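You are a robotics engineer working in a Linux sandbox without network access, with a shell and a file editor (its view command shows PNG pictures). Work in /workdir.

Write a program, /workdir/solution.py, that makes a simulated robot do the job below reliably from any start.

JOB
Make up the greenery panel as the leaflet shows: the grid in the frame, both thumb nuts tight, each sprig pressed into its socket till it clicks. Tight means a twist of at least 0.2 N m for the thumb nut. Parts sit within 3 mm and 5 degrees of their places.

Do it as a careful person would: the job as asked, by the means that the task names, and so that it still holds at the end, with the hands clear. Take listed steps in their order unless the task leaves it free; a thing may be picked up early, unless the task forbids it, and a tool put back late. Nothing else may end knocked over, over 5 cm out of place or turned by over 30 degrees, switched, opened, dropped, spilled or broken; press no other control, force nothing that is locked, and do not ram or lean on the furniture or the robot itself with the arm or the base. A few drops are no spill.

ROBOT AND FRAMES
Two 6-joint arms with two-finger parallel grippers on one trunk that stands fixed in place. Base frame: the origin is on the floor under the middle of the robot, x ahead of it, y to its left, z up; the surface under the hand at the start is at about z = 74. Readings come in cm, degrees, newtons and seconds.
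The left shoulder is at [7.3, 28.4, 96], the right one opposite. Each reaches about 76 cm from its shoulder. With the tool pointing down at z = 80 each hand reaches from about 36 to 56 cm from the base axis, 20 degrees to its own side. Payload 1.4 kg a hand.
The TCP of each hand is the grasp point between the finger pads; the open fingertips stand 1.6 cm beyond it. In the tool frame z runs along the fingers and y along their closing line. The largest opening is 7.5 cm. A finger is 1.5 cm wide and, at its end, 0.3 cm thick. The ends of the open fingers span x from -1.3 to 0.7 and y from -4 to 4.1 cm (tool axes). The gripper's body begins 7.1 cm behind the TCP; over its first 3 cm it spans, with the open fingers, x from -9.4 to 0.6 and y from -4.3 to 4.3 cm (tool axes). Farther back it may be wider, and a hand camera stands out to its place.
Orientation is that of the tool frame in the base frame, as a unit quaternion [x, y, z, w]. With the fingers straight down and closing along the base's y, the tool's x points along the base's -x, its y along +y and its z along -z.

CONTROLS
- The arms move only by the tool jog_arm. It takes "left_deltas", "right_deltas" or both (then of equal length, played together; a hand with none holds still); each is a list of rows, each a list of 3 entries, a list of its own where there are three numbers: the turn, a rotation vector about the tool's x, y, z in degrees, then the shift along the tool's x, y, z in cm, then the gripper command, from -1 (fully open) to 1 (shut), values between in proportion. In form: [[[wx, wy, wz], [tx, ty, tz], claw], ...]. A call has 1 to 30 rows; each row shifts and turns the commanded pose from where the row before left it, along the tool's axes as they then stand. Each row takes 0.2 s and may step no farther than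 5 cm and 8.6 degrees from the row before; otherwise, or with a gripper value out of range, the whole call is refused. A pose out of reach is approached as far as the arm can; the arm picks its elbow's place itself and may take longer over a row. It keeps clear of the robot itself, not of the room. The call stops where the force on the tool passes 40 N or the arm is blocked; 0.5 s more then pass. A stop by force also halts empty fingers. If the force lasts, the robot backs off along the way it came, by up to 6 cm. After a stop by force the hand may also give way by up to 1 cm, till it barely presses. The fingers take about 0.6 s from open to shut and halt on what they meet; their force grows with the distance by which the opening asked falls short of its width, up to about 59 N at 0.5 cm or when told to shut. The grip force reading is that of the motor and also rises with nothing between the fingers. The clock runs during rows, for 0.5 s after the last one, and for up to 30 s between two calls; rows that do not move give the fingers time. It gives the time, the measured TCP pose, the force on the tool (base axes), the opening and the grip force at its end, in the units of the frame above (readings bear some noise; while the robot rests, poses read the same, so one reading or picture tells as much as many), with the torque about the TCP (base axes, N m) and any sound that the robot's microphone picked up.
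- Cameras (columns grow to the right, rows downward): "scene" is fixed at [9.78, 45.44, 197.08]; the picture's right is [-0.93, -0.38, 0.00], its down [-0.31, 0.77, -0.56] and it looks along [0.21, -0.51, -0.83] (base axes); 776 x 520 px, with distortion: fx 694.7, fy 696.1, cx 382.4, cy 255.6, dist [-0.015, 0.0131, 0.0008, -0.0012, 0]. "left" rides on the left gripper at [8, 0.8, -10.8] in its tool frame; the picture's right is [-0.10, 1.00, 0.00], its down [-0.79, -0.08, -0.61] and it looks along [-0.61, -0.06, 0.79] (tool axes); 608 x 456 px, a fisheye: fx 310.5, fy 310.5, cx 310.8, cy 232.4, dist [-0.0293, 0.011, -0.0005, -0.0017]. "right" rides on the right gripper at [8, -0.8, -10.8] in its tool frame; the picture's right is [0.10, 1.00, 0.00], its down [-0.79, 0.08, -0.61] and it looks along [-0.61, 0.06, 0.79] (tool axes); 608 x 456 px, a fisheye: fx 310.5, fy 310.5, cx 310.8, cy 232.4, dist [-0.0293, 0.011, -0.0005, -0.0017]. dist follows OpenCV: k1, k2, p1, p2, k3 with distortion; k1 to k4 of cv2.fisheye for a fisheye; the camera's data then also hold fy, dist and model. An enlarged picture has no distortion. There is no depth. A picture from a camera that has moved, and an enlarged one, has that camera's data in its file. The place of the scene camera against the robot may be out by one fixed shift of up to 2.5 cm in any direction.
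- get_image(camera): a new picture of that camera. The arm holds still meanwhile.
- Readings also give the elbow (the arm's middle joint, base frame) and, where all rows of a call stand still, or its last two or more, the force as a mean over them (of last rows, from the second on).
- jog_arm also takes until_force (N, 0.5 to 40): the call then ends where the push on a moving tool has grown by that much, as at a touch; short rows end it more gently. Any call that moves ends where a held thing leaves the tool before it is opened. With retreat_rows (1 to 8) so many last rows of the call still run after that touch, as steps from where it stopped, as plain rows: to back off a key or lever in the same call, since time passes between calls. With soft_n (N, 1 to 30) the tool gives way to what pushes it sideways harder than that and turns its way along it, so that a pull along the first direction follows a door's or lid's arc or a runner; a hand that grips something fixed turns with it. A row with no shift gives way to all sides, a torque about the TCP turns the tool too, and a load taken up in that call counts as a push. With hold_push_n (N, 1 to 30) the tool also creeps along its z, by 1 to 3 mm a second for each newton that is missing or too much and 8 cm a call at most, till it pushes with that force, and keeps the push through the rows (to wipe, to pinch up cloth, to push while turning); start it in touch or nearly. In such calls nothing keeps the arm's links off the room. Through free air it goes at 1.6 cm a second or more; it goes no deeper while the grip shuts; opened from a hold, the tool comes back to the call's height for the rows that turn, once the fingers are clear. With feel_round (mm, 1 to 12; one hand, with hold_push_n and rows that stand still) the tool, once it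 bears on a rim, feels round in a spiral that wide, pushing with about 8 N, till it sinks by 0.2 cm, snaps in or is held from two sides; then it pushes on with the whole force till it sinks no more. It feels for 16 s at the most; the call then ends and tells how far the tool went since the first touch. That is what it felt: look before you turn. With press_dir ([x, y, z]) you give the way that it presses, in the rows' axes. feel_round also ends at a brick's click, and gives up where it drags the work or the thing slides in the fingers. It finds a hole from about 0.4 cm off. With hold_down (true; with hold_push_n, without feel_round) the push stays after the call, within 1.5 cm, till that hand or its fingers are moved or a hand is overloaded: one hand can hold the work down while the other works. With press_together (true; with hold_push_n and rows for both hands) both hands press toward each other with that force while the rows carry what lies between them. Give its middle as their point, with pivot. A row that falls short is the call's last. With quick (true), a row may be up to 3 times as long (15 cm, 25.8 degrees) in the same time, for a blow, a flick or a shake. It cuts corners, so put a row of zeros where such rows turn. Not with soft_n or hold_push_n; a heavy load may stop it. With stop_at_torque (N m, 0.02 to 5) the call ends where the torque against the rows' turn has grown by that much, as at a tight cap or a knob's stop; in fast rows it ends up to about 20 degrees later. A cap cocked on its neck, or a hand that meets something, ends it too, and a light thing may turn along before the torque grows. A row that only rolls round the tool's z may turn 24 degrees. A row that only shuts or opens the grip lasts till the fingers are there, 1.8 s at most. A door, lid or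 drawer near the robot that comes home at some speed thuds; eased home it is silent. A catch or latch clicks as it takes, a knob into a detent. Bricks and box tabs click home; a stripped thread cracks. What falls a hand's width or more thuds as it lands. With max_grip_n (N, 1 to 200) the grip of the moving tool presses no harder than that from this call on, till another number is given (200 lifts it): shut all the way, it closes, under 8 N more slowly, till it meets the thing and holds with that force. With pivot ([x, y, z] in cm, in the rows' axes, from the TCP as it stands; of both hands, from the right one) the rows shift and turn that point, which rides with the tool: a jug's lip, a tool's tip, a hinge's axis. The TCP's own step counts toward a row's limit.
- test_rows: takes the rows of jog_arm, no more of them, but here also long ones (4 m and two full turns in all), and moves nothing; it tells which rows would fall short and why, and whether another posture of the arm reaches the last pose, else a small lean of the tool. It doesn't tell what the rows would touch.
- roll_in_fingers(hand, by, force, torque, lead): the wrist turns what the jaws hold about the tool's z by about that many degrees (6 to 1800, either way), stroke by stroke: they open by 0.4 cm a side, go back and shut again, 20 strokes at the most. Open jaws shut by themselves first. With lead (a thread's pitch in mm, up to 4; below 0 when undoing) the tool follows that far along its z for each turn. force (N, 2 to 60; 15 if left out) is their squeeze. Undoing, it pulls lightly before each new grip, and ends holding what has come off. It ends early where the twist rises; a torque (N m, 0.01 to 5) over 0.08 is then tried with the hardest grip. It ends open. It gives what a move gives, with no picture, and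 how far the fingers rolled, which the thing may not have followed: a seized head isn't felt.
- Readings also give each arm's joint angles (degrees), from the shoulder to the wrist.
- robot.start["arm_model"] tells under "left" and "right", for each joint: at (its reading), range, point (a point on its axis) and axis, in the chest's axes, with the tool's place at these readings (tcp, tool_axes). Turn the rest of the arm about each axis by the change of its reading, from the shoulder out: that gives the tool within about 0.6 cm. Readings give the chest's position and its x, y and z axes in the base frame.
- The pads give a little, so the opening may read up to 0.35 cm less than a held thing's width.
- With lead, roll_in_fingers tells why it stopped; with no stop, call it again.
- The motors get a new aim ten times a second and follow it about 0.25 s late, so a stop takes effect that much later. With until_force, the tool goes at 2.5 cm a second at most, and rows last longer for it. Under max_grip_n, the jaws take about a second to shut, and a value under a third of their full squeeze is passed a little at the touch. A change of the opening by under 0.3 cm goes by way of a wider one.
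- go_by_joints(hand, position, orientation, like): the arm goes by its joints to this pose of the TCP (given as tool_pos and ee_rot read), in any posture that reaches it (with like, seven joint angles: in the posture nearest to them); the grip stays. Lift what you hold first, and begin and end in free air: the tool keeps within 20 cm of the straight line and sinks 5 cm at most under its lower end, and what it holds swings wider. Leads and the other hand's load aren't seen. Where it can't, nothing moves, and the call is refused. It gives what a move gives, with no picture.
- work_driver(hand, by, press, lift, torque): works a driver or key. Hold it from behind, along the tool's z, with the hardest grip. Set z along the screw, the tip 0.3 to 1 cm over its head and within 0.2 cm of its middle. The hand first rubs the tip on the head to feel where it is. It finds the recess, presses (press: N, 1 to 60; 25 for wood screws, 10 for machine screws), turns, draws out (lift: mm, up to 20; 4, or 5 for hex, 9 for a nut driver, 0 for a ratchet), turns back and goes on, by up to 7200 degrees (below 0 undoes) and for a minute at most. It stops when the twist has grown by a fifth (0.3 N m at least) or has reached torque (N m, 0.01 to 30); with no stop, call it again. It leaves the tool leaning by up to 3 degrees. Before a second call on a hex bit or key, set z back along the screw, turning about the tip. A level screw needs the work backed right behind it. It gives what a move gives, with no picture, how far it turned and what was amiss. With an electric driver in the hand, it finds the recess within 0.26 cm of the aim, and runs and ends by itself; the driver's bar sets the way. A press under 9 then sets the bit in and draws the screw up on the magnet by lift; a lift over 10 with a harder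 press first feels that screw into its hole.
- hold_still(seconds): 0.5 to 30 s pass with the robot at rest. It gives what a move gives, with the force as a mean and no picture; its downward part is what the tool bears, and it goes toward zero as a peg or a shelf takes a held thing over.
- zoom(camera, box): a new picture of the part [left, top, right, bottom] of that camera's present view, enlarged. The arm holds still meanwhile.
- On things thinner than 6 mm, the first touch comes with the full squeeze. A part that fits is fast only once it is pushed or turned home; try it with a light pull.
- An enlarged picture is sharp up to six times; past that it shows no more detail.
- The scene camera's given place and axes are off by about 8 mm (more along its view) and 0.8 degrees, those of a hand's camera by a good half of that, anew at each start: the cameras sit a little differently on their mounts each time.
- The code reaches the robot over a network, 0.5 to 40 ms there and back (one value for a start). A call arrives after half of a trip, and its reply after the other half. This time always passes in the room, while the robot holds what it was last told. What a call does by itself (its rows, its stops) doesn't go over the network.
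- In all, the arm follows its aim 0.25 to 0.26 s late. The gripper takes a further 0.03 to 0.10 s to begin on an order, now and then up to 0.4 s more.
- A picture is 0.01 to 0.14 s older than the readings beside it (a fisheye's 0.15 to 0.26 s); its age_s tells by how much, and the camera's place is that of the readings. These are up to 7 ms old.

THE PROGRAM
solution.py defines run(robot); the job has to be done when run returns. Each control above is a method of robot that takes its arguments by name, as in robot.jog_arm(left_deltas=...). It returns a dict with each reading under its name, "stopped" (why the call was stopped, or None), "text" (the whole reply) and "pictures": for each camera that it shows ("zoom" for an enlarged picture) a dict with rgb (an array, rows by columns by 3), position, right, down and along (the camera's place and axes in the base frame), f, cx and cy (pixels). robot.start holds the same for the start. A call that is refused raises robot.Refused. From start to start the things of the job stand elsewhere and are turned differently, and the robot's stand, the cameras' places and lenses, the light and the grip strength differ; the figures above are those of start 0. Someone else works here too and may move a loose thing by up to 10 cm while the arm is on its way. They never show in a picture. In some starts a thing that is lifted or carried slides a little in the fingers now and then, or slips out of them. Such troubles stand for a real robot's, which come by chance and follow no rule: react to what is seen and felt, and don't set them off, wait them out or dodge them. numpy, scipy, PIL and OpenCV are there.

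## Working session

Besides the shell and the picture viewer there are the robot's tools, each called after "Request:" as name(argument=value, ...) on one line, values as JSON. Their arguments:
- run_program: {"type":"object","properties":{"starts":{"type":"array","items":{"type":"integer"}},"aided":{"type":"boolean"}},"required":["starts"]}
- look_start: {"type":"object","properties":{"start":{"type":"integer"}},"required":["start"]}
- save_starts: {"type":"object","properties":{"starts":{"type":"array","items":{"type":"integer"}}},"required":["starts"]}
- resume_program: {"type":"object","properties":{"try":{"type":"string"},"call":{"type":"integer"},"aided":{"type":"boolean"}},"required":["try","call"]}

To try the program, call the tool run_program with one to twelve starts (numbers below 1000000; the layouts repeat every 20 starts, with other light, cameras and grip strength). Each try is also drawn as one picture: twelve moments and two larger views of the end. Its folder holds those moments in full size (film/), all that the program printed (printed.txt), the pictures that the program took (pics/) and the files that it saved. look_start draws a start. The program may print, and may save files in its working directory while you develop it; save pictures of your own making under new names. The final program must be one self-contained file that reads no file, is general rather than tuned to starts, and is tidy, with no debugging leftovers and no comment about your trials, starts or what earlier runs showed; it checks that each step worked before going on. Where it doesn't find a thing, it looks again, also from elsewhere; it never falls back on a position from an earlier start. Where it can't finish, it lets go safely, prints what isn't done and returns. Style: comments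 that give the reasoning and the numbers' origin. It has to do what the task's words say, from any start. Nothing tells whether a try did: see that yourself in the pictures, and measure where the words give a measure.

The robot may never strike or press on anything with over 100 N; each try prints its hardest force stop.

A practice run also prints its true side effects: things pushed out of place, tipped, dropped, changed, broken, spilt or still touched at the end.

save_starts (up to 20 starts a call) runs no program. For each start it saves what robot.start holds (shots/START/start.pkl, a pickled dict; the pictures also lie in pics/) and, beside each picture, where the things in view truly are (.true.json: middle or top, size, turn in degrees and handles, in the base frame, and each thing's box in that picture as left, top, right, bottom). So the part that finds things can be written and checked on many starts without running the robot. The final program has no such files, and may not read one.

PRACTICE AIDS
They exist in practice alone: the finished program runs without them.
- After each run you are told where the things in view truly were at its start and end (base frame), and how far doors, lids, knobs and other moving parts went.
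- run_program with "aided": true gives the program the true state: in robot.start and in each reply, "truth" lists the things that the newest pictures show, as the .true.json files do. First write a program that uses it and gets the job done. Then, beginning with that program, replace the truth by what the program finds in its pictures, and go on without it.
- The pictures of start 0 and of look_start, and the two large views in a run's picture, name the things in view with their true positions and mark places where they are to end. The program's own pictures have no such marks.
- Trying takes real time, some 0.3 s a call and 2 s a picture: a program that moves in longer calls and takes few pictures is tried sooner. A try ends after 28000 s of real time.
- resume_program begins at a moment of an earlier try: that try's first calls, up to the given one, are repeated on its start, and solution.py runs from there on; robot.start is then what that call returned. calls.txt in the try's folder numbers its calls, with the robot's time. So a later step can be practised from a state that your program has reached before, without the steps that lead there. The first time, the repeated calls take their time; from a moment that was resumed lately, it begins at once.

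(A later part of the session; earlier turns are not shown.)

```bash
cd /workdir; cat src/85_handle.py
```

```text
# ---------------------------------------------------------------------------
# Handling nuts and sprigs
# ---------------------------------------------------------------------------

# How each is handled: where its head's middle lies in the tool frame, the jaws' opening before
# the grip, how far the hand hovers from it, the tilts at which it may be left on the table, and
# the hand's leans for fitting it. Only from 20 degrees on does the camera see a sprig's stem.
Manner = namedtuple("Manner", "hold opening hover rests leans best_lean")
NUT_MANNER = Manner(np.array([0.05, 0, 0.85]), 3.6, 2.5, (0, 20, 90, 110), range(-36, 50, 12), 12)
SPRIG_MANNER = Manner(np.array([-0.3, 0, 0.3]), 5.6, 4.5, (SPRIG_REST, 66, 90, 100, 136), range(20, 70, 8), 28)
PINCH = np.array([0.0, 0.0, 1.0])  # the middle of the fingertips' flat ends, in the tool frame
SQUEEZE = 40                       # N; neither part is harmed, and a ball turns less in a firm grip
REGRIP = 7                         # the cost of laying a thing down and taking it again

# A way to take a thing; grip is the hand's pose in the thing's frame.
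Plan = namedtuple("Plan", "cost arm thing grip")


def manner(kind):
    return NUT_MANNER if kind == NUT else SPRIG_MANNER


def grips(kind, leans, sides):
    """Hand poses round a thing in its own frame, a row of all headings for each lean and sideways tilt."""
    lean, side, heading = lattice(leans, [0] if kind == NUT else sides, HEADINGS).T.reshape(3, -1, len(HEADINGS))
    R = about(2, heading) @ about(0, side) @ hand_axes(0, lean)
    return pose(R, -R @ manner(kind).hold)


def lean_of(poses):
    return atan2d(-poses[..., 2, 0], -poses[..., 2, 2])


def awkwardness(kind, poses):
    """A cost for hand poses on an upright thing that stray from the best lean or tilt sideways."""
    return np.abs(lean_of(poses) - manner(kind).best_lean) / 16 + 5 * np.abs(poses[..., 2, 1])


def backed(T, distance):
    """Tool poses drawn back as steeply upward as the fingers can slide past what lies between them."""
    return shift(distance * unit(UP - T[..., 2:3, 1] * T[..., :3, 1])) @ T


def resting_height(kind, tilt):
    """How high the head's middle is when a thing at this tilt touches the table."""
    if kind == NUT:
        head, foot_radius = 0.6 * abs(cosd(tilt)) + kind.radius * sind(tilt), NECK_RADIUS
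    else:
        head, foot_radius = WHITE.radius, STEM_RADIUS
    return max(head, kind.height * cosd(tilt) + foot_radius * sind(tilt))


def least_tilt(kind, grips):
    """How nearly upright a thing in these grips can be laid down. At the table the hand can lean from -26 to 50."""
    rests, lean = np.array([*manner(kind).rests, 180]), lean_of(grips)
    return rests[np.searchsorted(rests, np.abs(lean - np.clip(lean, -26, 50)))] - rests[0]


class Handler(Cell):
    held = in_hand = None          # the nut or sprig in the busy hand, and its pose in the tool frame
    lost = None                    # one that has just left the fingers

    # -- Finding ------------------------------------------------------------

    def recognise(self, pics, thing, within, least=LIKELY):
        """Put a thing where the pictures show one of its kind that no other accounts for."""
        others = [other.centre for other in self.things if other is not thing]
        low, high = np.clip(thing.centre[:2] + [[-within], [within]], WORK_LOW, WORK_HIGH)
        found = []
        for score, place in find_heads(pics, thing.kind, low, high + 0.1, self.planted, self.twins(thing)):
            score -= 0.15 * (self.room.top(place) > TABLE + 3)     # there stands other work, in like colours
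            if score > least and all(norm(place - other) > 2.8 for other in others):
                found.append((score - 0.02 * min(norm(place - thing.centre), 8), place))
        if found:
            thing.centre = max(found, key=lambda candidate: candidate[0])[1]
        return bool(found)

    def search(self, thing):
        if not self.recognise(self.look_round(), thing, np.inf):
            self.things.remove(thing)
            raise Trouble(f"a {thing.kind.name} is nowhere to be seen")

    def locate(self, arm, thing):
        """Measure a loose thing's place and axis in close views; False if it was elsewhere."""
        expected = thing.centre
        views = ((pic, arm.zoom(expected, 6)) for pic in self.views(arm, expected, 19, 4, (0, 15, 30, 45)))
        pics, zooms = [], []
        for pic, zoom in views:
            pics, zooms = [*pics, pic], [*zooms, zoom]
            if len(pics) > 1 and self.recognise(pics, thing, 13):
                break
        else:
            self.search(thing)
            return False
        for other in self.things:      # someone may have moved a neighbour, by up to 10 cm
            if not other.fitted and 0 < norm(other.centre - thing.centre) < 16:
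                if head_scores(pics, other.kind, other.centre[None])[0] < 0.2:
                    self.recognise(pics, other, 11, CERTAIN)
        if norm((thing.centre - expected)[:2]) > 2.2:
            log('MOVED', expected, thing.centre)
            if thing.kind != NUT and any(np.abs(apply(inv(self.frame.T), thing.centre)[:2]) > FRAME_INNER):
                self.halt(arm, thing)
            return False
        measure = self.measure_nut if thing.kind == NUT else partial(self.measure_sprig, thing)
        fit = measure(zooms, thing.centre)
        if fit.T[2, 2] < cosd(10) or fit.support < 0.6:     # a fallen or unclear one has to be seen from more sides
            fit = measure(zooms + [zoom for _, zoom in views], fit.T[:3, 3])
        thing.centre, thing.axis = fit.T[:3, 3], UP if fit.T[2, 2] > cosd(10) else fit.T[:3, 2]
        if thing.kind != NUT and thing.centre[2] < TABLE + 2.7 and abs(thing.axis[2] - cosd(SPRIG_REST)) < 0.15:
            thing.axis = sind(SPRIG_REST) * unit(thing.axis * [1, 1, 0]) + cosd(SPRIG_REST) * UP
        log('located', thing.kind.name, thing.centre, thing.axis, fit.support)
        return fit.support > 0.35

    def halt(self, arm, thing):
        """Watch a sprig that has moved. If it is rolling, stop it between the fingers: by itself it hardly slows."""
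        G = grips(thing.kind, (10, 28, 46), [0]).reshape(-1, 4, 4)
        speed = ZERO
        for _ in range(6):
            poses = shift(thing.centre + 4 * speed) @ G       # about 4 s pass till the fingers can close there
            cost = self.cost(arm, raised(poses, 6), FULL_GAP, thing) + norm(norm((G - arm.T)[:, :3, :3]))
            cost += np.minimum(self.cost(arm, poses, FULL_GAP, thing), 4)
            if cost.min() > 10:
                return
            self.travel(arm, raised(poses[cost.argmin()], 6))
            sightings = [self.spot(arm, thing), self.spot(arm, thing)]
            if None in sightings:
                return
            (before, then), (place, now) = sightings
            speed = (place - before) / (now - then)
            log('speed', speed, place)
            if norm(speed) < 0.12:
                return
            T = shift(place + 2 * speed) @ G[cost.argmin()]
            if norm((T - arm.T)[:2, 3]) < 4 and self.cost(arm, T[None], FULL_GAP, thing)[0] < 6:
                arm.follow([raised(T, 4), T])
                arm.shut(SQUEEZE)
                log('HALTED', arm.gap)
                thing.centre, speed = apply(arm.T, SPRIG_MANNER.hold), ZERO
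                self.set_free(arm, thing.kind)

    def spot(self, arm, thing):
        """Where a sprig is if it lies on the table, and the time; None if the camera does not show it."""
        arm.pause(3)
        pic = arm.look()
        if not self.recognise([pic], thing, 9):
            return None
        guess = shift(pic.on_plane(pic.project(thing.centre), TABLE + WHITE.radius))
        return fit_near([pic], Head(thing.kind), guess, (0, 0), 1, 0, (0.9, 0.6, 0.5)).T[:3, 3], arm.reply["time_s"]

    @staticmethod
    def measure_nut(zooms, centre):
        axes = [UP, -UP, *(about(2, HEADINGS[::3]) @ [1, 0, 0])]
        return max((fit_near(zooms, Nut, pose(swing(UP, axis), centre), (10, 0), 1, 1, (1.0, 0.6, 0.3, 0.2))
                    for axis in axes), key=lambda fit: fit.support + 0.1 * fit.T[2, 2])

    def measure_sprig(self, thing, zooms, centre):
        kind, alone = thing.kind, [zoom.without(self.twins(thing)) for zoom in zooms]
        head = fit_near(alone, Head(kind), shift(centre), (0, 0), 1, 1, (1.2, 0.8, 0.6))
        centre = head.T[:3, 3]
        scores = stem_scores([zoom.without(self.planted) for zoom in zooms], kind, centre) + 0.05 * DIRECTIONS[:, 2]
        log('stem', scores[0], scores.max(), DIRECTIONS[scores.argmax()])
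        scores[0] = max(scores[0], 0) + 0.35      # most stand upright, and the holder hides the stem
        scores[centre[2] - kind.height * DIRECTIONS[:, 2] < TABLE - 0.8] = -np.inf
        axis = DIRECTIONS[scores.argmax()]
        if axis[2] > cosd(10):
            return head
        head = fit_near(alone, Head(kind), pose(swing(UP, axis), centre), (0, 0), 1, 1, (0.8, 0.6))
        stem = fit_stem(zooms, kind, head.T[:3, 3], scores)
        log('stem fit', stem.count, stem.support, stem.T[:3, 2], stem.x[3:])
        return stem if stem.support > 0.4 and stem.count > 30 else head

    # -- Choosing a grip ----------------------------------------------------

    def grip_cost(self, arm, poses, thing):
        """The cost of hand poses on a thing, with the way to and from them."""
        how = manner(thing.kind)
        return np.maximum(*(self.cost(arm, backed(poses, d), how.opening, thing) for d in (0, how.hover / 2)))

    def fitting_cost(self, arm, poses, thing, foot):
        """The cost of hand poses that hold a thing with its foot on a stud or socket."""
        sunk, leans = raised(poses, 0 if thing.kind == NUT else -STEM_LENGTH), manner(thing.kind).leans
        beyond = np.abs(lean_of(poses) - np.clip(lean_of(poses), leans[0] - 4, leans[-1] + 4))
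        return (self.grip_cost(arm, sunk, thing) + 6 * self.hidden(arm, poses, foot)
                + awkwardness(thing.kind, poses) + beyond)

    def plan(self, thing, foot):
        """The best way to take a thing whose foot is to go to a point.

        Where no grip suits both ends, one is chosen from which it can be laid down more handily.
        """
        how, goal, plans = manner(thing.kind), shift(foot + thing.kind.height * UP), []
        G = grips(thing.kind, how.leans, np.arange(-45, 50, 15))
        for arm in self.arms:
            cost = self.grip_cost(arm, thing.T @ G, thing) + self.hidden(arm, thing.T @ G, thing.centre)
            able = np.isfinite(cost.min(1))
            if able.any():
                cost[able] += self.fitting_cost(arm, goal @ G[able], thing, foot).min(1)[:, None]
                plans.append(Plan(cost.min(), arm, thing, G.reshape(-1, 4, 4)[cost.argmin()]))
        # Only the very fingertips get at a sprig that has fallen between planted ones.
        for side, hold, price in ((30, how.hold, REGRIP), (45, PINCH, REGRIP + 4)):
            G = grips(thing.kind, np.arange(-150, 210, 12), np.arange(-side, side + 1, 15)) @ shift(how.hold - hold)
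            for arm in self.arms if all(plan.cost > price for plan in plans) else ():
                cost = (self.grip_cost(arm, thing.T @ G, thing) + awkwardness(thing.kind, G) / 4
                        + least_tilt(thing.kind, G) / 25 + price)
                plans.append(Plan(cost.min(), arm, thing, G.reshape(-1, 4, 4)[cost.argmin()]))
        return min(plans, key=lambda plan: (plan.cost + (plan.arm is not self.busy),
                                            norm(thing.centre - shoulder(plan.arm.hand))))

    # -- Taking, carrying and laying down -----------------------------------

    def fetch(self, kind, foot):
        """End with a thing of this kind in a hand that can bring its foot to the point."""
        loose = [thing for thing in self.things if thing.kind == kind and not thing.fitted]
        if self.lost in loose:     # it may be rolling away
            loose, self.lost = [self.lost], None
        if not loose:
            loose = [Thing(kind, foot)]
            self.things += loose
            self.search(*loose)
        plan = min((self.plan(thing, foot) for thing in loose), key=lambda plan: plan.cost)
        for _ in range(5):
            self.pick_up(plan, foot)
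            if self.is_mated(foot) or self.fitting_pose(foot)[0] < 12:
                return
            self.lay_down()
            plan = self.plan(plan.thing, foot)
        raise Trouble(f"no good grip on a {kind.name} was found")

    def pick_up(self, plan, foot):
        thing = plan.thing
        for _ in range(8):
            arm = plan.arm
            self.study(arm)
            found = self.locate(arm, thing)
            plan = self.plan(thing, foot)
            log('plan', plan.cost, plan.arm.hand, -plan.grip[2, :3])
            if found and np.isinf(plan.cost):
                raise Trouble(f"a {thing.kind.name} is out of reach")
            neighbour = found and self.in_the_way(plan)
            if neighbour:
                log('ASIDE', neighbour.kind.name, neighbour.centre)
                self.pick_up(self.plan(neighbour, foot), foot)
                self.lay_down()
            elif found and plan.arm is arm and self.take(plan):
                if not self.is_mated(foot):     # one that has fallen into its place would lift the panel
                    arm.move_by(3 * self.way_out(thing), 0.7)
                    self.inspect()
                return
        raise Trouble(f"a {thing.kind.name} could not be gripped")

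    def way_out(self, thing):
        """The direction in which to lift a thing: straight up, unless it lies under the heads of fitted sprigs."""
        ways = DIRECTIONS[DIRECTIONS[:, 2] > 0.45]
        paths, cost = thing.centre + np.linspace(0.5, 3, 6)[:, None, None] * ways, -0.5 * ways[:, 2]
        for other in self.things:
            overlap = other.kind.radius + thing.kind.radius - norm(paths - other.centre)
            cost += other.fitted * np.maximum(overlap, 0).mean(0)
        return ways[cost.argmin()]

    def in_the_way(self, plan):
        """A standing sprig that the hand or a lower thing would brush: toppled, it may roll off the table."""
        thing = plan.thing
        hand = apply(thing.T @ plan.grip, hand_points(plan.arm.hand, manner(thing.kind).opening)[0])
        for other in self.things:
            if not other.fitted and other.kind != NUT and other.centre[2] > max(thing.centre[2] + 0.8, TABLE + 3):
                gaps = [norm(centre - other.centre) - radius - 0.4 for centre, radius in thing.balls()]
                if min(*gaps, norm(hand - other.centre).min()) < other.kind.radius + 0.3:
                    return other
        return None

    def take(self, plan):
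        """Grip a thing; False if it is no longer where it was seen."""
        arm, thing, how = plan.arm, plan.thing, manner(plan.thing.kind)
        shape, reaches = (Nut, (0.6, 0.3, 0.2)) if thing.kind == NUT else (Head(thing.kind), (0.9, 0.6, 0.5))
        arm.set_gap(how.opening)
        self.travel(arm, backed(thing.T @ plan.grip, how.hover))
        for hovering in (True, False):     # a look from just above it, and one when it is between the fingers
            zoom = arm.zoom(thing.centre, 4.5).without(self.twins(thing))
            fit = fit_near([zoom], shape, thing.T, (0, 0), 0.25, 0.15, reaches)
            log('take', fit.support, fit.x[3:])
            if fit.support > 0.35:
                thing.centre = fit.T[:3, 3]
            elif hovering:         # if only its background hides it, it will show from another side
                self.blocked.append(thing.T @ plan.grip)
                return False
            T = thing.T @ plan.grip
            T = raised(T, max(0, TABLE + 0.2 - apply(T, hand_points(arm.hand, how.opening)[0])[:, 2].min()))
            if not (arm.settle(T) if self.clearance(arm, T, how.opening, thing) > 0.5 else arm.feel_to(T)):
                self.blocked.append(T)
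                arm.move(backed(T, how.hover))
                return False
        arm.clicked = False
        arm.shut(SQUEEZE)
        log('gap', arm.gap, apply(inv(arm.T), thing.centre))
        if arm.gap < 1.3 * thing.kind.radius:
            self.release(arm, how)
            return False
        self.things.remove(thing)
        self.held, self.in_hand = thing, inv(arm.T) @ thing.T
        self.in_hand[1, 3] = 0     # the jaws centre it
        return True

    def release(self, arm, how):
        """Open the jaws and draw the hand back; what it held is noted where it is left."""
        if self.held:
            T = arm.T @ self.in_hand
            self.held.centre, self.held.axis = T[:3, 3], T[:3, 2]
            self.things.append(self.held)
            self.held = None
        arm.set_gap(how.opening)
        arm.move(backed(arm.T, how.hover))

    def check_grip(self):
        if self.busy.gap < 1.3 * self.held.kind.radius:
            raise Trouble(f"a {self.held.kind.name} slipped out of the fingers")

    def inspect(self):
        """Measure how the held thing lies in the hand, as it may have slid; gives the picture."""
        self.check_grip()
        arm, kind, T = self.busy, self.held.kind, self.busy.T
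        pic = arm.zoom(apply(T @ self.in_hand, -1.4 * UP), kind.radius + 2.3)

        def fit_in_hand(shape, spread, reaches, turn=0):
            H = pose(about(1, turn) @ self.in_hand[:3, :3], self.in_hand[:3, 3])
            fit = Fit([pic], shape, lambda x: T @ pose(rot(x[:3]) @ H[:3, :3], H[:3, 3] + x[3:]), spread, reaches)
            log(' inhand', fit.count, fit.support, fit.x)
            return fit

        if kind == NUT:
            fit = fit_in_hand(Nut, [1, 6, 0, 0.2, 0.1, 0.2], (0.6, 0.3, 0.2, 0.12))
            others = (fit_in_hand(Nut, [1, 12, 0, 0.4, 0.1, 0.4], (1.2, 0.6, 0.3, 0.2, 0.12), turn)
                      for turn in range(-45, 50, 15))
        else:
            head = fit_in_hand(Head(kind), [0, 0, 0, 0.3, 0.01, 0.3], (0.9, 0.6, 0.5))
            if head.support > 0.3:
                self.in_hand = inv(T) @ head.T
            # The leaves leave the head's middle in doubt by 0.1 cm, which must not be taken for a tilt.
            fit = fit_in_hand(Stem(kind), [4, 2, 4, 0.12, 0.06, 0.12], (0.5, 0.4, 0.25, 0.15, 0.1))
            centre = apply(T, self.in_hand[:3, 3])
            others = (fit_stem([pic], kind, centre, stem_scores([pic], kind, centre) + 0.1 * DIRECTIONS @ axis)
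                      for axis in [fit.T[:3, 2]])
        if fit.support < (0.7 if kind == NUT else 0.55):      # it is not as it seemed: look for it all round
            other = max(others, key=lambda other: other.support)
            log(' OTHER', other.count, other.support, angle_between(other.T[:3, 2], fit.T[:3, 2]))
            if other.support > fit.support + 0.1 and other.count > fit.count:
                fit = other
        if fit.support > 0.4 and fit.count >= 12:
            self.in_hand = inv(T) @ fit.T
        return pic

    def upright(self, R, foot):
        """The hand pose nearest to the axes R that stands the held thing upright on a point."""
        R = swing(R @ self.in_hand[:3, 2], UP) @ R
        return pose(R, foot - R @ apply(self.in_hand, -self.held.kind.height * UP))

    def fitting_pose(self, foot):
        """The cheapest hand pose that stands the held thing on a stud or socket, after its cost."""
        poses = pose(about(2, HEADINGS), foot) @ self.upright(self.busy.T[:3, :3], ZERO)
        cost = self.fitting_cost(self.busy, poses, self.held, foot) - self.busy.margin(poses) / 50
        return cost.min(), poses[cost.argmin()]

    def carry(self, goal):
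        kind = self.held.kind
        self.travel(self.busy, goal, apply(self.in_hand, [-kind.height * UP, *kind.radius * DIRECTIONS[::100]]))
        self.check_grip()

    def held_foot(self):
        return apply(self.busy.T @ self.in_hand, -self.held.kind.height * UP)

    def is_mated(self, target):
        """Whether the held thing stands on a stud or in a socket; beside one, its foot is 0.9 cm or more off."""
        offset = self.held_foot() - target
        return norm(offset[:2]) < 0.55 and offset[2] < 0 and (self.busy.T @ self.in_hand)[2, 2] > cosd(15)

    def mate(self, target, find, depth):
        """Bring the held thing's foot onto a stud or into a socket, till it has sunk by depth.

        That needs it within 0.2 cm, so find(picture, target) measures the target in the same
        picture as the thing. Gives the target as last measured.
        """
        arm = self.busy
        if self.is_mated(target):
            return target
        self.carry(raised(self.fitting_pose(target)[1], 0.9))
        for _ in range(5):
            target = find(self.inspect(), target)
            T = self.upright(arm.T[:3, :3], target)
            sight = unit(target - (T @ arm.errors.mount())[:3, 3])
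            T = shift(-0.06 * unit(sight * [1, 1, 0])) @ T      # as it lands it skids away from the camera
            arm.settle(raised(T, 0.55))
            arm.ease_down(raised(T, -0.9), 7)
            log(' sunk', (arm.T - T)[:3, 3], arm.value('wrist_force'))
            height = arm.T[2, 3] - T[2, 3]
            if height > -depth:
                arm.feel_round(2)
                log(' felt', (arm.T - T)[:3, 3], arm.value('wrist_force'))
            self.check_grip()
            if T[2, 3] - arm.T[2, 3] > depth or arm.clicked:
                return target
            # If it met the rim early, its foot is farther from the camera than it seemed. 0.1 cm is the hand's give.
            self.in_hand[:3, 3] += np.clip((height + 0.1) / -sight[2], -0.4, 0.4) * sight @ T[:3, :3]
            log(' RIM', height)
            arm.move_by(1.2 * UP)
            arm.pause()
        raise Trouble(f"the {self.held.kind.name} does not go into place")

    def free_spots(self, arm):
        """Places on the table with room all round that are handy for the arm, 4 cm or more apart."""
        spots, space = self.room.cells[::4, ::4].reshape(-1, 3), self.room.elbow_room[::4, ::4].ravel()
        for other in self.things:
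            space = np.minimum(space, norm(spots[:, :2] - other.centre[:2]) - other.kind.radius)
        merit = (np.minimum(space, 8) - np.maximum(np.abs(norm((spots - shoulder(arm.hand))[:, :2]) - 38) - 8, 0) / 3
                 - norm(spots - self.grid.T[:3, 3]) / 30)
        for _ in range(5):
            best = merit.argmax()
            yield spots[best], space[best]
            merit[norm(spots - spots[best]) < 3.9] = -np.inf

    def lay_down(self):
        """Lay the held thing on a free part of the table, so that it is easy to take again.

        A sprig that rests on its stem can only roll round the tip, within 6.5 cm of that.
        """
        arm, thing, how = self.busy, self.held, manner(self.held.kind)
        on_panel = raised(self.grid.T, STUD_TOP + thing.kind.height) @ grips(thing.kind, [28], [0])
        handicaps = {taker: min(self.cost(taker, on_panel, how.opening).min(), 3) for taker in self.arms}
        turns, options = about(2, HEADINGS[::2]), []
        for (spot, space), tilt in itertools.product(self.free_spots(arm), how.rests):
            overhang = thing.kind.height * sind(tilt) if tilt < 90 else 0
            lying = pose(turns, spot) @ pose(about(1, tilt), [overhang, 0, resting_height(thing.kind, tilt)])
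            poses = lying[:, None] @ pose(turns, ZERO) @ inv(self.in_hand)
            next_grips = lying @ grips(thing.kind, [tilt - 26], [0])[0, len(HEADINGS) // 2]
            again = np.min([self.grip_cost(taker, next_grips, thing) + more for taker, more in handicaps.items()], 0)
            cost = (self.grip_cost(arm, poses, thing) + tilt / 6 + 3 * np.abs(poses[..., 2, 1])
                    + np.minimum(again, 8)[:, None] + 2 * max(7 - space, 0))
            options.append((cost.min(), poses.reshape(-1, 4, 4)[cost.argmin()]))
        cost, T = min(options, key=lambda option: option[0])
        log('lay', cost, (T @ self.in_hand)[:3, 3], (T @ self.in_hand)[:3, 2])
        if np.isinf(cost):
            raise Trouble(f"there is no place to lay the {thing.kind.name} down")
        self.carry(raised(T, 2.3))     # clear of the table even if its stem points down unseen
        arm.feel_to(raised(T, 0.8))
        arm.ease_down(raised(T, -0.7), 4)
        self.set_free(arm, thing.kind)

    def set_free(self, arm, kind):
        """Let go of a thing on the table; the barely opened fingers first stop any rolling."""
        for play in (0.6, 2.6):
            arm.set_gap(2 * kind.radius + play)
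        self.release(arm, manner(kind)._replace(opening=arm.gap))
```

```bash
cd /workdir; cat src/90_job.py
```

```text
# ---------------------------------------------------------------------------
# The job
# ---------------------------------------------------------------------------

GRID_MANNER = Manner(PINCH, 3.0, 4.0, (0,), range(0, 50, 10), 0)
GRID_POINTS = lattice(np.linspace(-12.7, 12.7, 9), np.linspace(-8, 8, 6), [0])
TIGHT = 0.38                           # N m: the 0.2 asked, and what friction may add to the reading


def pinch(heading, lean, foot):
    """Poses in which the fingertips hold an upright round thing and end level with its point foot."""
    R = hand_axes(heading, lean)
    drop = np.maximum(0.7 * sind(lean), -0.45 * sind(lean)) + 0.6 * cosd(lean)
    return pose(R, foot + np.multiply.outer(drop, UP) - R @ PINCH)


class Job(Handler):
    def __init__(self, robot):
        super().__init__(robot)
        self.studied, self.nuts, self.due = set(), {}, {}
        self.layer = None          # the arm that is calibrated on the frame and lays the grid
        self.mishaps = (Trouble, robot.Refused, ValueError)     # the last from a fit with nothing to go by

    def steps(self):
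        """The leaflet's steps in their order."""
        yield "finding the parts", self.survey
        yield "the grid in the frame", self.seat_grid
        for number in range(NUT.count):
            yield f"{NUT.name} {number + 1}", partial(self.fasten, number)
        for kind in PLANTING:
            for number in range(kind.count):
                yield f"{kind.name} {number + 1}", partial(self.plant, kind, number)
        yield "the last check", self.look_over

    def do(self):
        steps = list(self.steps())
        while steps and self.attempt(*steps[0], 6):
            del steps[0]
            checkpoint(self, len(steps))
        if self.busy:
            self.attempt("drawing back", partial(self.rest, self.busy), 3)
        print("Not done: " + ", ".join(name for name, _ in steps) if steps else "The panel is made up.")

    def attempt(self, name, step, times):
        for _ in range(times):
            try:
                log('==', name, self.arms[0].reply['time_s'], self.arms[1].reply['time_s'])
                step()
                return True
            except self.mishaps as trouble:
                print(f"{name}: {trouble}")
                log('TROUBLE', trouble)
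                self.let_go()
                self.doubt_grid()
        return False

    def let_go(self):
        """Empty the hand safely after a step has gone wrong."""
        arm, thing = self.busy, self.held
        if thing:
            thing.fitted |= arm.clicked
        for _ in range(2):
            with suppress(*self.mishaps):
                if self.held and not thing.fitted:
                    self.check_grip()
                    self.lay_down()
        if arm and arm.claw == 1:
            with suppress(*self.mishaps):
                if arm.gap > 0.5:      # there is no better place for it than right below
                    arm.lower(raised(arm.T, TABLE + 2 - arm.T[2, 3]), 6)
            with suppress(*self.mishaps):
                self.release(arm, manner(thing.kind) if thing else GRID_MANNER._replace(opening=max(arm.gap + 1.2, 3)))
            if thing:
                self.lost, thing.axis = thing, UP
                thing.centre[2] = TABLE + thing.kind.height + thing.fitted * (FRAME_FLOOR + SOCKET_TOP - STEM_LENGTH)

    # -- The grid -----------------------------------------------------------

    def plan_grid(self, grid):
        """The arm, its pose on one of the grid's sockets, and the grid's pose in the frame."""
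        index, heading, lean = lattice(range(len(SOCKETS)), HEADINGS, GRID_MANNER.leans).T
        sockets = SOCKETS[index.astype(int)]
        poses = pinch(heading, lean, np.column_stack([sockets, np.full(len(index), BAR + 0.2)]))
        # Best is a grip at the middle, where the grid hangs level, with an eye to either side of the camera.
        awkward = lean / 15 + norm(sockets) / 2 + np.abs(cosd(heading))
        plans = []
        for arm, turn in itertools.product(self.arms, (0, 180)):
            seat = flat_pose(0, 0, turn, FRAME_FLOOR)
            cost = awkward + sum(self.cost(arm, T @ poses, GRID_MANNER.opening) for T in (grid, self.frame.T @ seat))
            plans.append((cost.min() + 2 * (arm is not self.layer), arm, poses[cost.argmin()], seat))
        cost, *plan = min(plans, key=lambda plan: plan[0])
        if np.isinf(cost):
            raise Trouble("the grid is out of reach")
        return plan

    def locate_grid(self, arm, near):
        """The grid's pose, looked for near a pose and then everywhere."""
        for look in (lambda: self.views(arm, near[:3, 3], 27, 2), self.look_round):
            for pic in look():
                guesses = [near] + [match_from_above(pic, Grid, TABLE + z) for z in (0, FRAME_RIM)]
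                fits = [fit for fit in (fit_panel(pic, Grid, guess) for guess in guesses) if fit]
                if fits:
                    return max(fits, key=lambda fit: fit.count).T
        raise Trouble("the grid is nowhere to be seen")

    def is_seated(self, grid):
        """Both eyes are round their studs and down on the back board; on a stud's top one is 1.8 cm higher."""
        eyes = np.abs(apply(inv(self.frame.T) @ grid, [[STUD_X, 0, 0], [-STUD_X, 0, 0]]))
        log('eyes', eyes.ravel())
        return bool(np.all(np.abs(eyes - [STUD_X, 0, FRAME_FLOOR]) < [0.7, 0.7, 0.45]))

    def seat_grid(self):
        for _ in range(4):
            self.loose_grid = self.locate_grid(self.layer or self.plan_grid(self.loose_grid)[0], self.loose_grid)
            if self.is_seated(self.loose_grid):
                self.grid = Panel(Grid, self.loose_grid, TABLE + FRAME_FLOOR)
                return
            arm, grip, seat = self.plan_grid(self.loose_grid)
            if arm is not self.layer:
                self.calibrate(self.views(arm, self.frame.T[:3, 3], 27, 4), self.frame)
                self.layer = arm
            if self.take_grid(arm, grip):
                self.lay_grid(arm, inv(grip), seat)
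        raise Trouble("the grid does not go down over the studs")

    def take_grid(self, arm, grip):
        arm.set_gap(GRID_MANNER.opening)
        self.travel(arm, raised(self.loose_grid @ grip, 5))
        for height in (1.8, 0):
            fit = fit_panel(arm.look(), Grid, self.loose_grid)
            if not fit:
                return False
            self.loose_grid = fit.T
            arm.settle(raised(fit.T @ grip, height))
        arm.shut(200)
        if arm.gap < SOCKET_RADIUS:
            raise Trouble("the fingers missed the grid")
        arm.move_by(3 * UP, 0.7)
        arm.pause()
        return True

    def lay_grid(self, arm, in_hand, seat):
        """Carry the held grid to the frame and lower its eyes over the studs."""

        def held(pics):
            fit = fit_near(pics, Grid, arm.T @ in_hand, (4, 4), 0.5, 0.5, (1.0, 0.6, 0.35, 0.2, 0.12))
            log('held', fit.count, fit.support, fit.x)
            if arm.gap < SOCKET_RADIUS or fit.support < 0.35:
                raise Trouble("the grid slipped in the fingers")
            return inv(arm.T) @ fit.T

        in_hand, frame = held([arm.look()]), self.frame.T
        try:
            self.draw_out(arm, apply(arm.T @ in_hand, GRID_POINTS))
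            self.travel(arm, raised(frame @ seat @ inv(in_hand), 3.2), apply(in_hand, GRID_POINTS))
            for attempt in range(8):
                zooms = [arm.zoom(apply(frame, [x, 0, STUD_TOP]), 3) for x in (STUD_X, -STUD_X)]
                in_hand = held([arm.look(), *zooms])
                # Two lines of sight fix the studs' place; their direction is known from the whole frame.
                fit = fit_near(zooms, Studs, self.frame.T, (0, 0.1), 0.3, 0, (0.7, 0.4, 0.2, 0.1))
                log('studs', fit.count, fit.support, fit.x)
                if fit.support > 0.3:
                    frame = fit.T
                home = frame @ seat @ inv(in_hand)
                arm.settle(raised(home, STUD_TOP - FRAME_FLOOR + 0.3), 0.06, 0.25)
                log('settled', rotvec((arm.T @ inv(home))[:3, :3]), (arm.T - home)[:3, 3])
                # Every other look only brings the eyes close over the studs.
                if attempt % 2 and arm.feel_down(raised(home, -0.2)) < 0.6:
                    break
        finally:
            self.loose_grid = arm.T @ in_hand
        log('left', (arm.T - home)[:3, 3], arm.value('wrist_force'), arm.reply['stopped'])
        self.release(arm, GRID_MANNER)

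    def draw_out(self, arm, points):
        """Bring the held grid out from under the robot's base plate, by the shortest way that leaves it room."""
        if self.room.top(points).max() >= PLATE_TOP:
            ways = lattice(range(-14, 15), range(-14, 15), [0])
            moved = points + ways[:, None]
            clash = np.maximum(self.skyline(moved, 0.5) - moved[..., 2], 0).max(1).reshape(29, 29)
            arm.move_by(ways[np.argmin(5 * ndimage.maximum_filter(clash, 3).ravel() + norm(ways))])

    def study(self, arm):
        """Calibrate an arm on the seated grid before it first works there."""
        if arm in self.studied:
            return
        grid = self.grid
        grid.shape = PlantedGrid([apply(inv(grid.T), sprig.centre) for sprig in self.planted])
        pics = list(self.views(arm, grid.T[:3, 3], 24, 4, (0, 15, 30)))
        if self.planted and not self.studied:     # a pull on a sprig can leave the frame perched on one of its stops
            fit = fit_near(pics, grid.shape, grid.T, (3, 3), 2, 2, (1.5, 1.0, 0.6, 0.35, 0.2))
            log('perch', fit.support, fit.x)
            if fit.support > Grid.least_support and fit.x[5] > 0.35:
                grid.rest = grid.rest @ inv(grid.T) @ fit.T
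        self.calibrate(pics, grid)
        for sprig in self.planted if pics else ():     # a head in its place scores 0.5 or more, a bare socket about 0
            if head_scores(pics, sprig.kind, sprig.centre[None], self.twins(sprig))[0] < 0.3:
                log('MISSING', sprig.kind.name, sprig.centre)
                self.lost, sprig.fitted = sprig, False
        self.sockets = [(apply(grid.T, [*xy, SOCKET_TOP - 0.6]), SOCKET_RADIUS + 0.1) for xy in SOCKETS]
        self.studied.add(arm)

    def nearness(self, point):
        """How near a point of the grid, as it was seated, is to the right arm's side, where most parts lie."""
        return -norm(apply(self.loose_grid, point) - shoulder("right"))

    def doubt_grid(self):
        """Have the seated grid measured anew: the frame has a little play between its stops."""
        if self.studied:
            self.grid, self.studied = Panel(Grid, self.grid.T, TABLE + FRAME_FLOOR), set()

    def on_grid(self, arm, zoom, point):
        """Where a point of the seated grid lies, as the hand's camera sees it now."""
        fit = fit_near([arm.look(), zoom], Grid, self.grid.T, (0.15, 0.3), 0.2, 0.06, (0.5, 0.3, 0.2, 0.12))
        log(' grid', fit.count, fit.support, fit.x)
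        return apply(fit.T, point)

    # -- The nuts -----------------------------------------------------------

    def fasten(self, number):
        """Fit a nut. The stud farther from the parts gets the first choice of nuts."""
        x = sorted((STUD_X, -STUD_X), key=lambda x: self.nearness([x, 0, 0]))[number]
        if x not in self.nuts:
            self.nuts[x] = self.set_nut(x)
        self.tighten(x)
        self.doubt_grid()

    def set_nut(self, x):
        """Put a nut on a stud, where it sinks by 0.38 cm before its thread begins."""
        top = [x, 0, STUD_TOP - FRAME_FLOOR]
        self.fetch(NUT, apply(self.grid.T, top))
        arm, nut = self.busy, self.held
        stud = self.mate(apply(self.grid.T, top), lambda zoom, _: self.on_grid(arm, zoom, top), 0.24)
        if self.held_foot()[2] < stud[2] - 0.75:
            arm.move_by(2 * UP, 0.5)
            raise Trouble("the nut went down beside its stud")
        # Its thread is started while it is still pressed on; a loose nut is easily wiped off.
        turns = pose(about(2, np.arange(-8, -130, -8)), self.held_foot()) @ shift(-self.held_foot()) @ arm.T
        free = np.cumprod(self.cost(arm, turns, NUT_MANNER.opening) < 2.5).sum()
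        arm.follow([arm.T, *turns[:free]], 4.5, 8.5)
        log('started', free, arm.value('wrist_force'), self.held_foot() - stud)
        self.release(arm, NUT_MANNER._replace(hover=0))
        nut.fitted, nut.axis, nut.centre = True, UP, stud + (EYE_TOP + NUT.height - top[2]) * UP
        return nut

    def stroke(self, arm, nut):
        """The hand poses of the longest clockwise stroke round a nut.

        At a lean of 12 degrees the wrist stays nearly over the nut; more lean reaches farther.
        """
        offset, strokes = nut.centre - shoulder(arm.hand), [(-np.inf, [])]
        headings = atan2d(offset[1], offset[0]) + np.arange(104, -105, -8)
        for lean in (12, 0, 20, 28, 36):
            poses = pinch(headings, np.full(len(headings), lean), nut.centre - 0.4 * UP)
            runs, count = ndimage.label(self.cost(arm, raised(poses, 1), NUT_MANNER.opening, nut) < 2.5)
            strokes += [(np.sum(runs == run) - abs(lean - 12) / 4, poses[runs == run]) for run in range(1, count + 1)]
        return max(strokes, key=lambda stroke: stroke[0])[1]

    def tighten(self, x):
        """Run the nut down stroke by stroke (6.3 turns), then twist it tight in small steps."""
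        nut = self.nuts[x]
        arm = max(self.arms, key=lambda arm: len(self.stroke(arm, nut)) * (1.5 if arm is self.busy else 1))
        self.study(arm)
        stroke = self.stroke(arm, nut)
        if len(stroke) < 6:
            raise Trouble("there is no room to turn the nut")
        log('stroke', len(stroke), stroke[0][:3, 2])

        def grip_afresh(force):
            arm.set_gap(NUT_MANNER.opening)
            arm.follow(stroke[norm((stroke - arm.T)[:, :3, 1]).argmin()::-1], 4.5, 8.5)
            arm.settle(stroke[0], 0.2)
            arm.shut(force)
            if arm.gap < NUT.radius:
                self.nuts.pop(x).fitted = False
                raise Trouble("the nut is not on its stud")

        if norm(arm.T[:3, 3] - nut.centre) > 2.5:
            self.travel(arm, raised(stroke[0], 2.5))
        turned = 0
        while turned < 4500:
            grip_afresh(30)
            # The hand sinks with the nut, and at first presses it into its thread.
            sinking = np.linspace(0, 0.1, len(stroke) - 1) + 0.15 * (turned < 360)
            arm.follow(raised(stroke[1:], -sinking[:, None]), 4.5, 8.5, stop_at_torque=0.25)
            turned += 8 * (len(stroke) - 1)
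            log(' turned', turned, arm.value('wrist_force'), arm.value('moment')[2], arm.gap, bool(arm.reply['stopped']))
            if arm.reply["stopped"] or turned > 2600:
                grip_afresh(200)
                if self.twist(arm, nut):
                    break
        else:
            raise Trouble("the nut does not get tight")
        self.release(arm, NUT_MANNER)
        if turned < 2000 and not self.is_down(arm, x):
            raise Trouble("the nut is not down on the grid")

    def is_down(self, arm, x):
        """Whether a nut is seen to lie on its eye; at the start of its thread it is 0.63 cm higher."""
        zoom = arm.zoom(self.nuts[x].centre, 4)
        seat = shift(self.on_grid(arm, zoom, [x, 0, EYE_TOP + NUT.height]))
        fit = fit_near([zoom], Nut, seat, (1, 0), 0.01, 0.5, (0.6, 0.3, 0.2))
        log('nut', fit.support, fit.x)
        return fit.support > 0.35 and fit.x[5] < 0.45

    @staticmethod
    def twist(arm, nut):
        """Turn by 2 degrees at a time; True once the nut has twice in a row stood up to TIGHT."""
        step = pose(about(2, -2), nut.centre) @ shift(-nut.centre)
        torques = [0]
        for _ in range(18):
            arm.move(step @ arm.T)
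            torques.append(arm.value("moment")[2])
            if min(torques[-2:]) > TIGHT:
                break
        log('twist', torques)
        return min(torques[-2:]) > TIGHT

    # -- The sprigs ---------------------------------------------------------

    def plant(self, kind, number):
        """Fit a sprig. The sockets farthest from the parts come first, so that none is later in the hand's way."""
        self.due[sorted(((*xy, SOCKET_TOP) for xy in PLANTING[kind]), key=self.nearness)[number]] = kind
        self.make_good()

    def look_over(self):
        """See that every sprig is still in its socket, and fit again any that is not."""
        self.doubt_grid()
        self.study(self.busy or self.layer)
        self.make_good()

    def make_good(self):
        """End with a sprig fast in each socket that is due so far."""
        for _ in range(3):
            for arm in self.arms:
                for place in arm.pops:
                    self.secure(arm, place)
                    arm.pops = [other for other in arm.pops if other is not place]
            for top in self.due:
                if not self.sprig_in(top):
                    self.fill(top, self.due[top])
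            if all(map(self.sprig_in, self.due)) and not any(arm.pops for arm in self.arms):
                return
        raise Trouble("a sprig keeps coming loose")

    def sprig_in(self, top):
        socket = apply(self.grid.T, top)
        return next((thing for thing in self.things if thing.fitted and norm((thing.centre - socket)[:2]) < 2), None)

    def secure(self, arm, place):
        """Find the sprig whose catch let go near a place: it has left its socket, or it clicks when pressed."""
        tops = sorted(filter(self.sprig_in, self.due), key=lambda top: norm(apply(self.grid.T, top) - place))
        self.doubt_grid()
        self.study(arm)
        for top in tops[:4] if all(map(self.sprig_in, tops)) else ():
            sprig, socket = self.sprig_in(top), apply(self.grid.T, top)
            plan = self.plan(sprig, socket)
            log('SECURE', sprig.kind.name, sprig.centre, plan.cost)
            sprig.fitted = self.take(plan) and self.is_mated(socket)
            was_loose = not sprig.fitted or self.press(plan.arm, socket)
            log('SECURED', sprig.fitted, was_loose)
            if self.held:
                self.release(plan.arm, SPRIG_MANNER)
            if was_loose:
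                self.lost = sprig
                break
        self.doubt_grid()

    def fill(self, top, kind):
        self.fetch(kind, apply(self.grid.T, top))
        arm = self.busy

        def find_socket(zoom, near):
            fit = fit_near([zoom], Socket, shift(near), (0, 0), 0.25, 0.04, (0.5, 0.3, 0.15, 0.1))
            log(' socket', fit.count, fit.support, fit.x[3:])
            return fit.T[:3, 3] if fit.support > 0.35 else near

        for _ in range(2):         # it may have gone down beside the socket
            if self.press(arm, self.mate(apply(self.grid.T, top), find_socket, 0.5)):
                self.held.fitted = True
                self.release(arm, SPRIG_MANNER._replace(opening=5.2))
                return
            arm.move_by(3.5 * UP, 0.5)
        raise Trouble(f"the {kind.name} does not click")

    def press(self, arm, socket):
        """Press the held sprig home; True if it has clicked, which takes about 7 N, more if the stem rubs."""
        for last in (False, True):
            home = self.upright(arm.T[:3, :3], [*self.held_foot()[:2], socket[2] - STEM_LENGTH])
            way_back = arm.ease_down(raised(home, -0.6), 18)
            log(' press', (arm.T - home)[:3, 3], rotvec((inv(home) @ arm.T)[:3, :3]), int(lean_of(home)), arm.value('wrist_force'), arm.clicked, len(way_back))
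            beside = arm.T[2, 3] < home[2, 3] - 0.42      # the hand's give at 18 N accounts for 0.3 cm
            arm.jog(way_back[:-3])
            if arm.clicked or beside or last:
                break
            arm.set_gap(arm.gap + 0.6)     # it leans in the socket, and rights itself when it is let go
            arm.shut(SQUEEZE)
            log(' RIGHTED', arm.clicked)
            self.check_grip()
        return arm.clicked


def run(robot):
    Job(robot).do()
```

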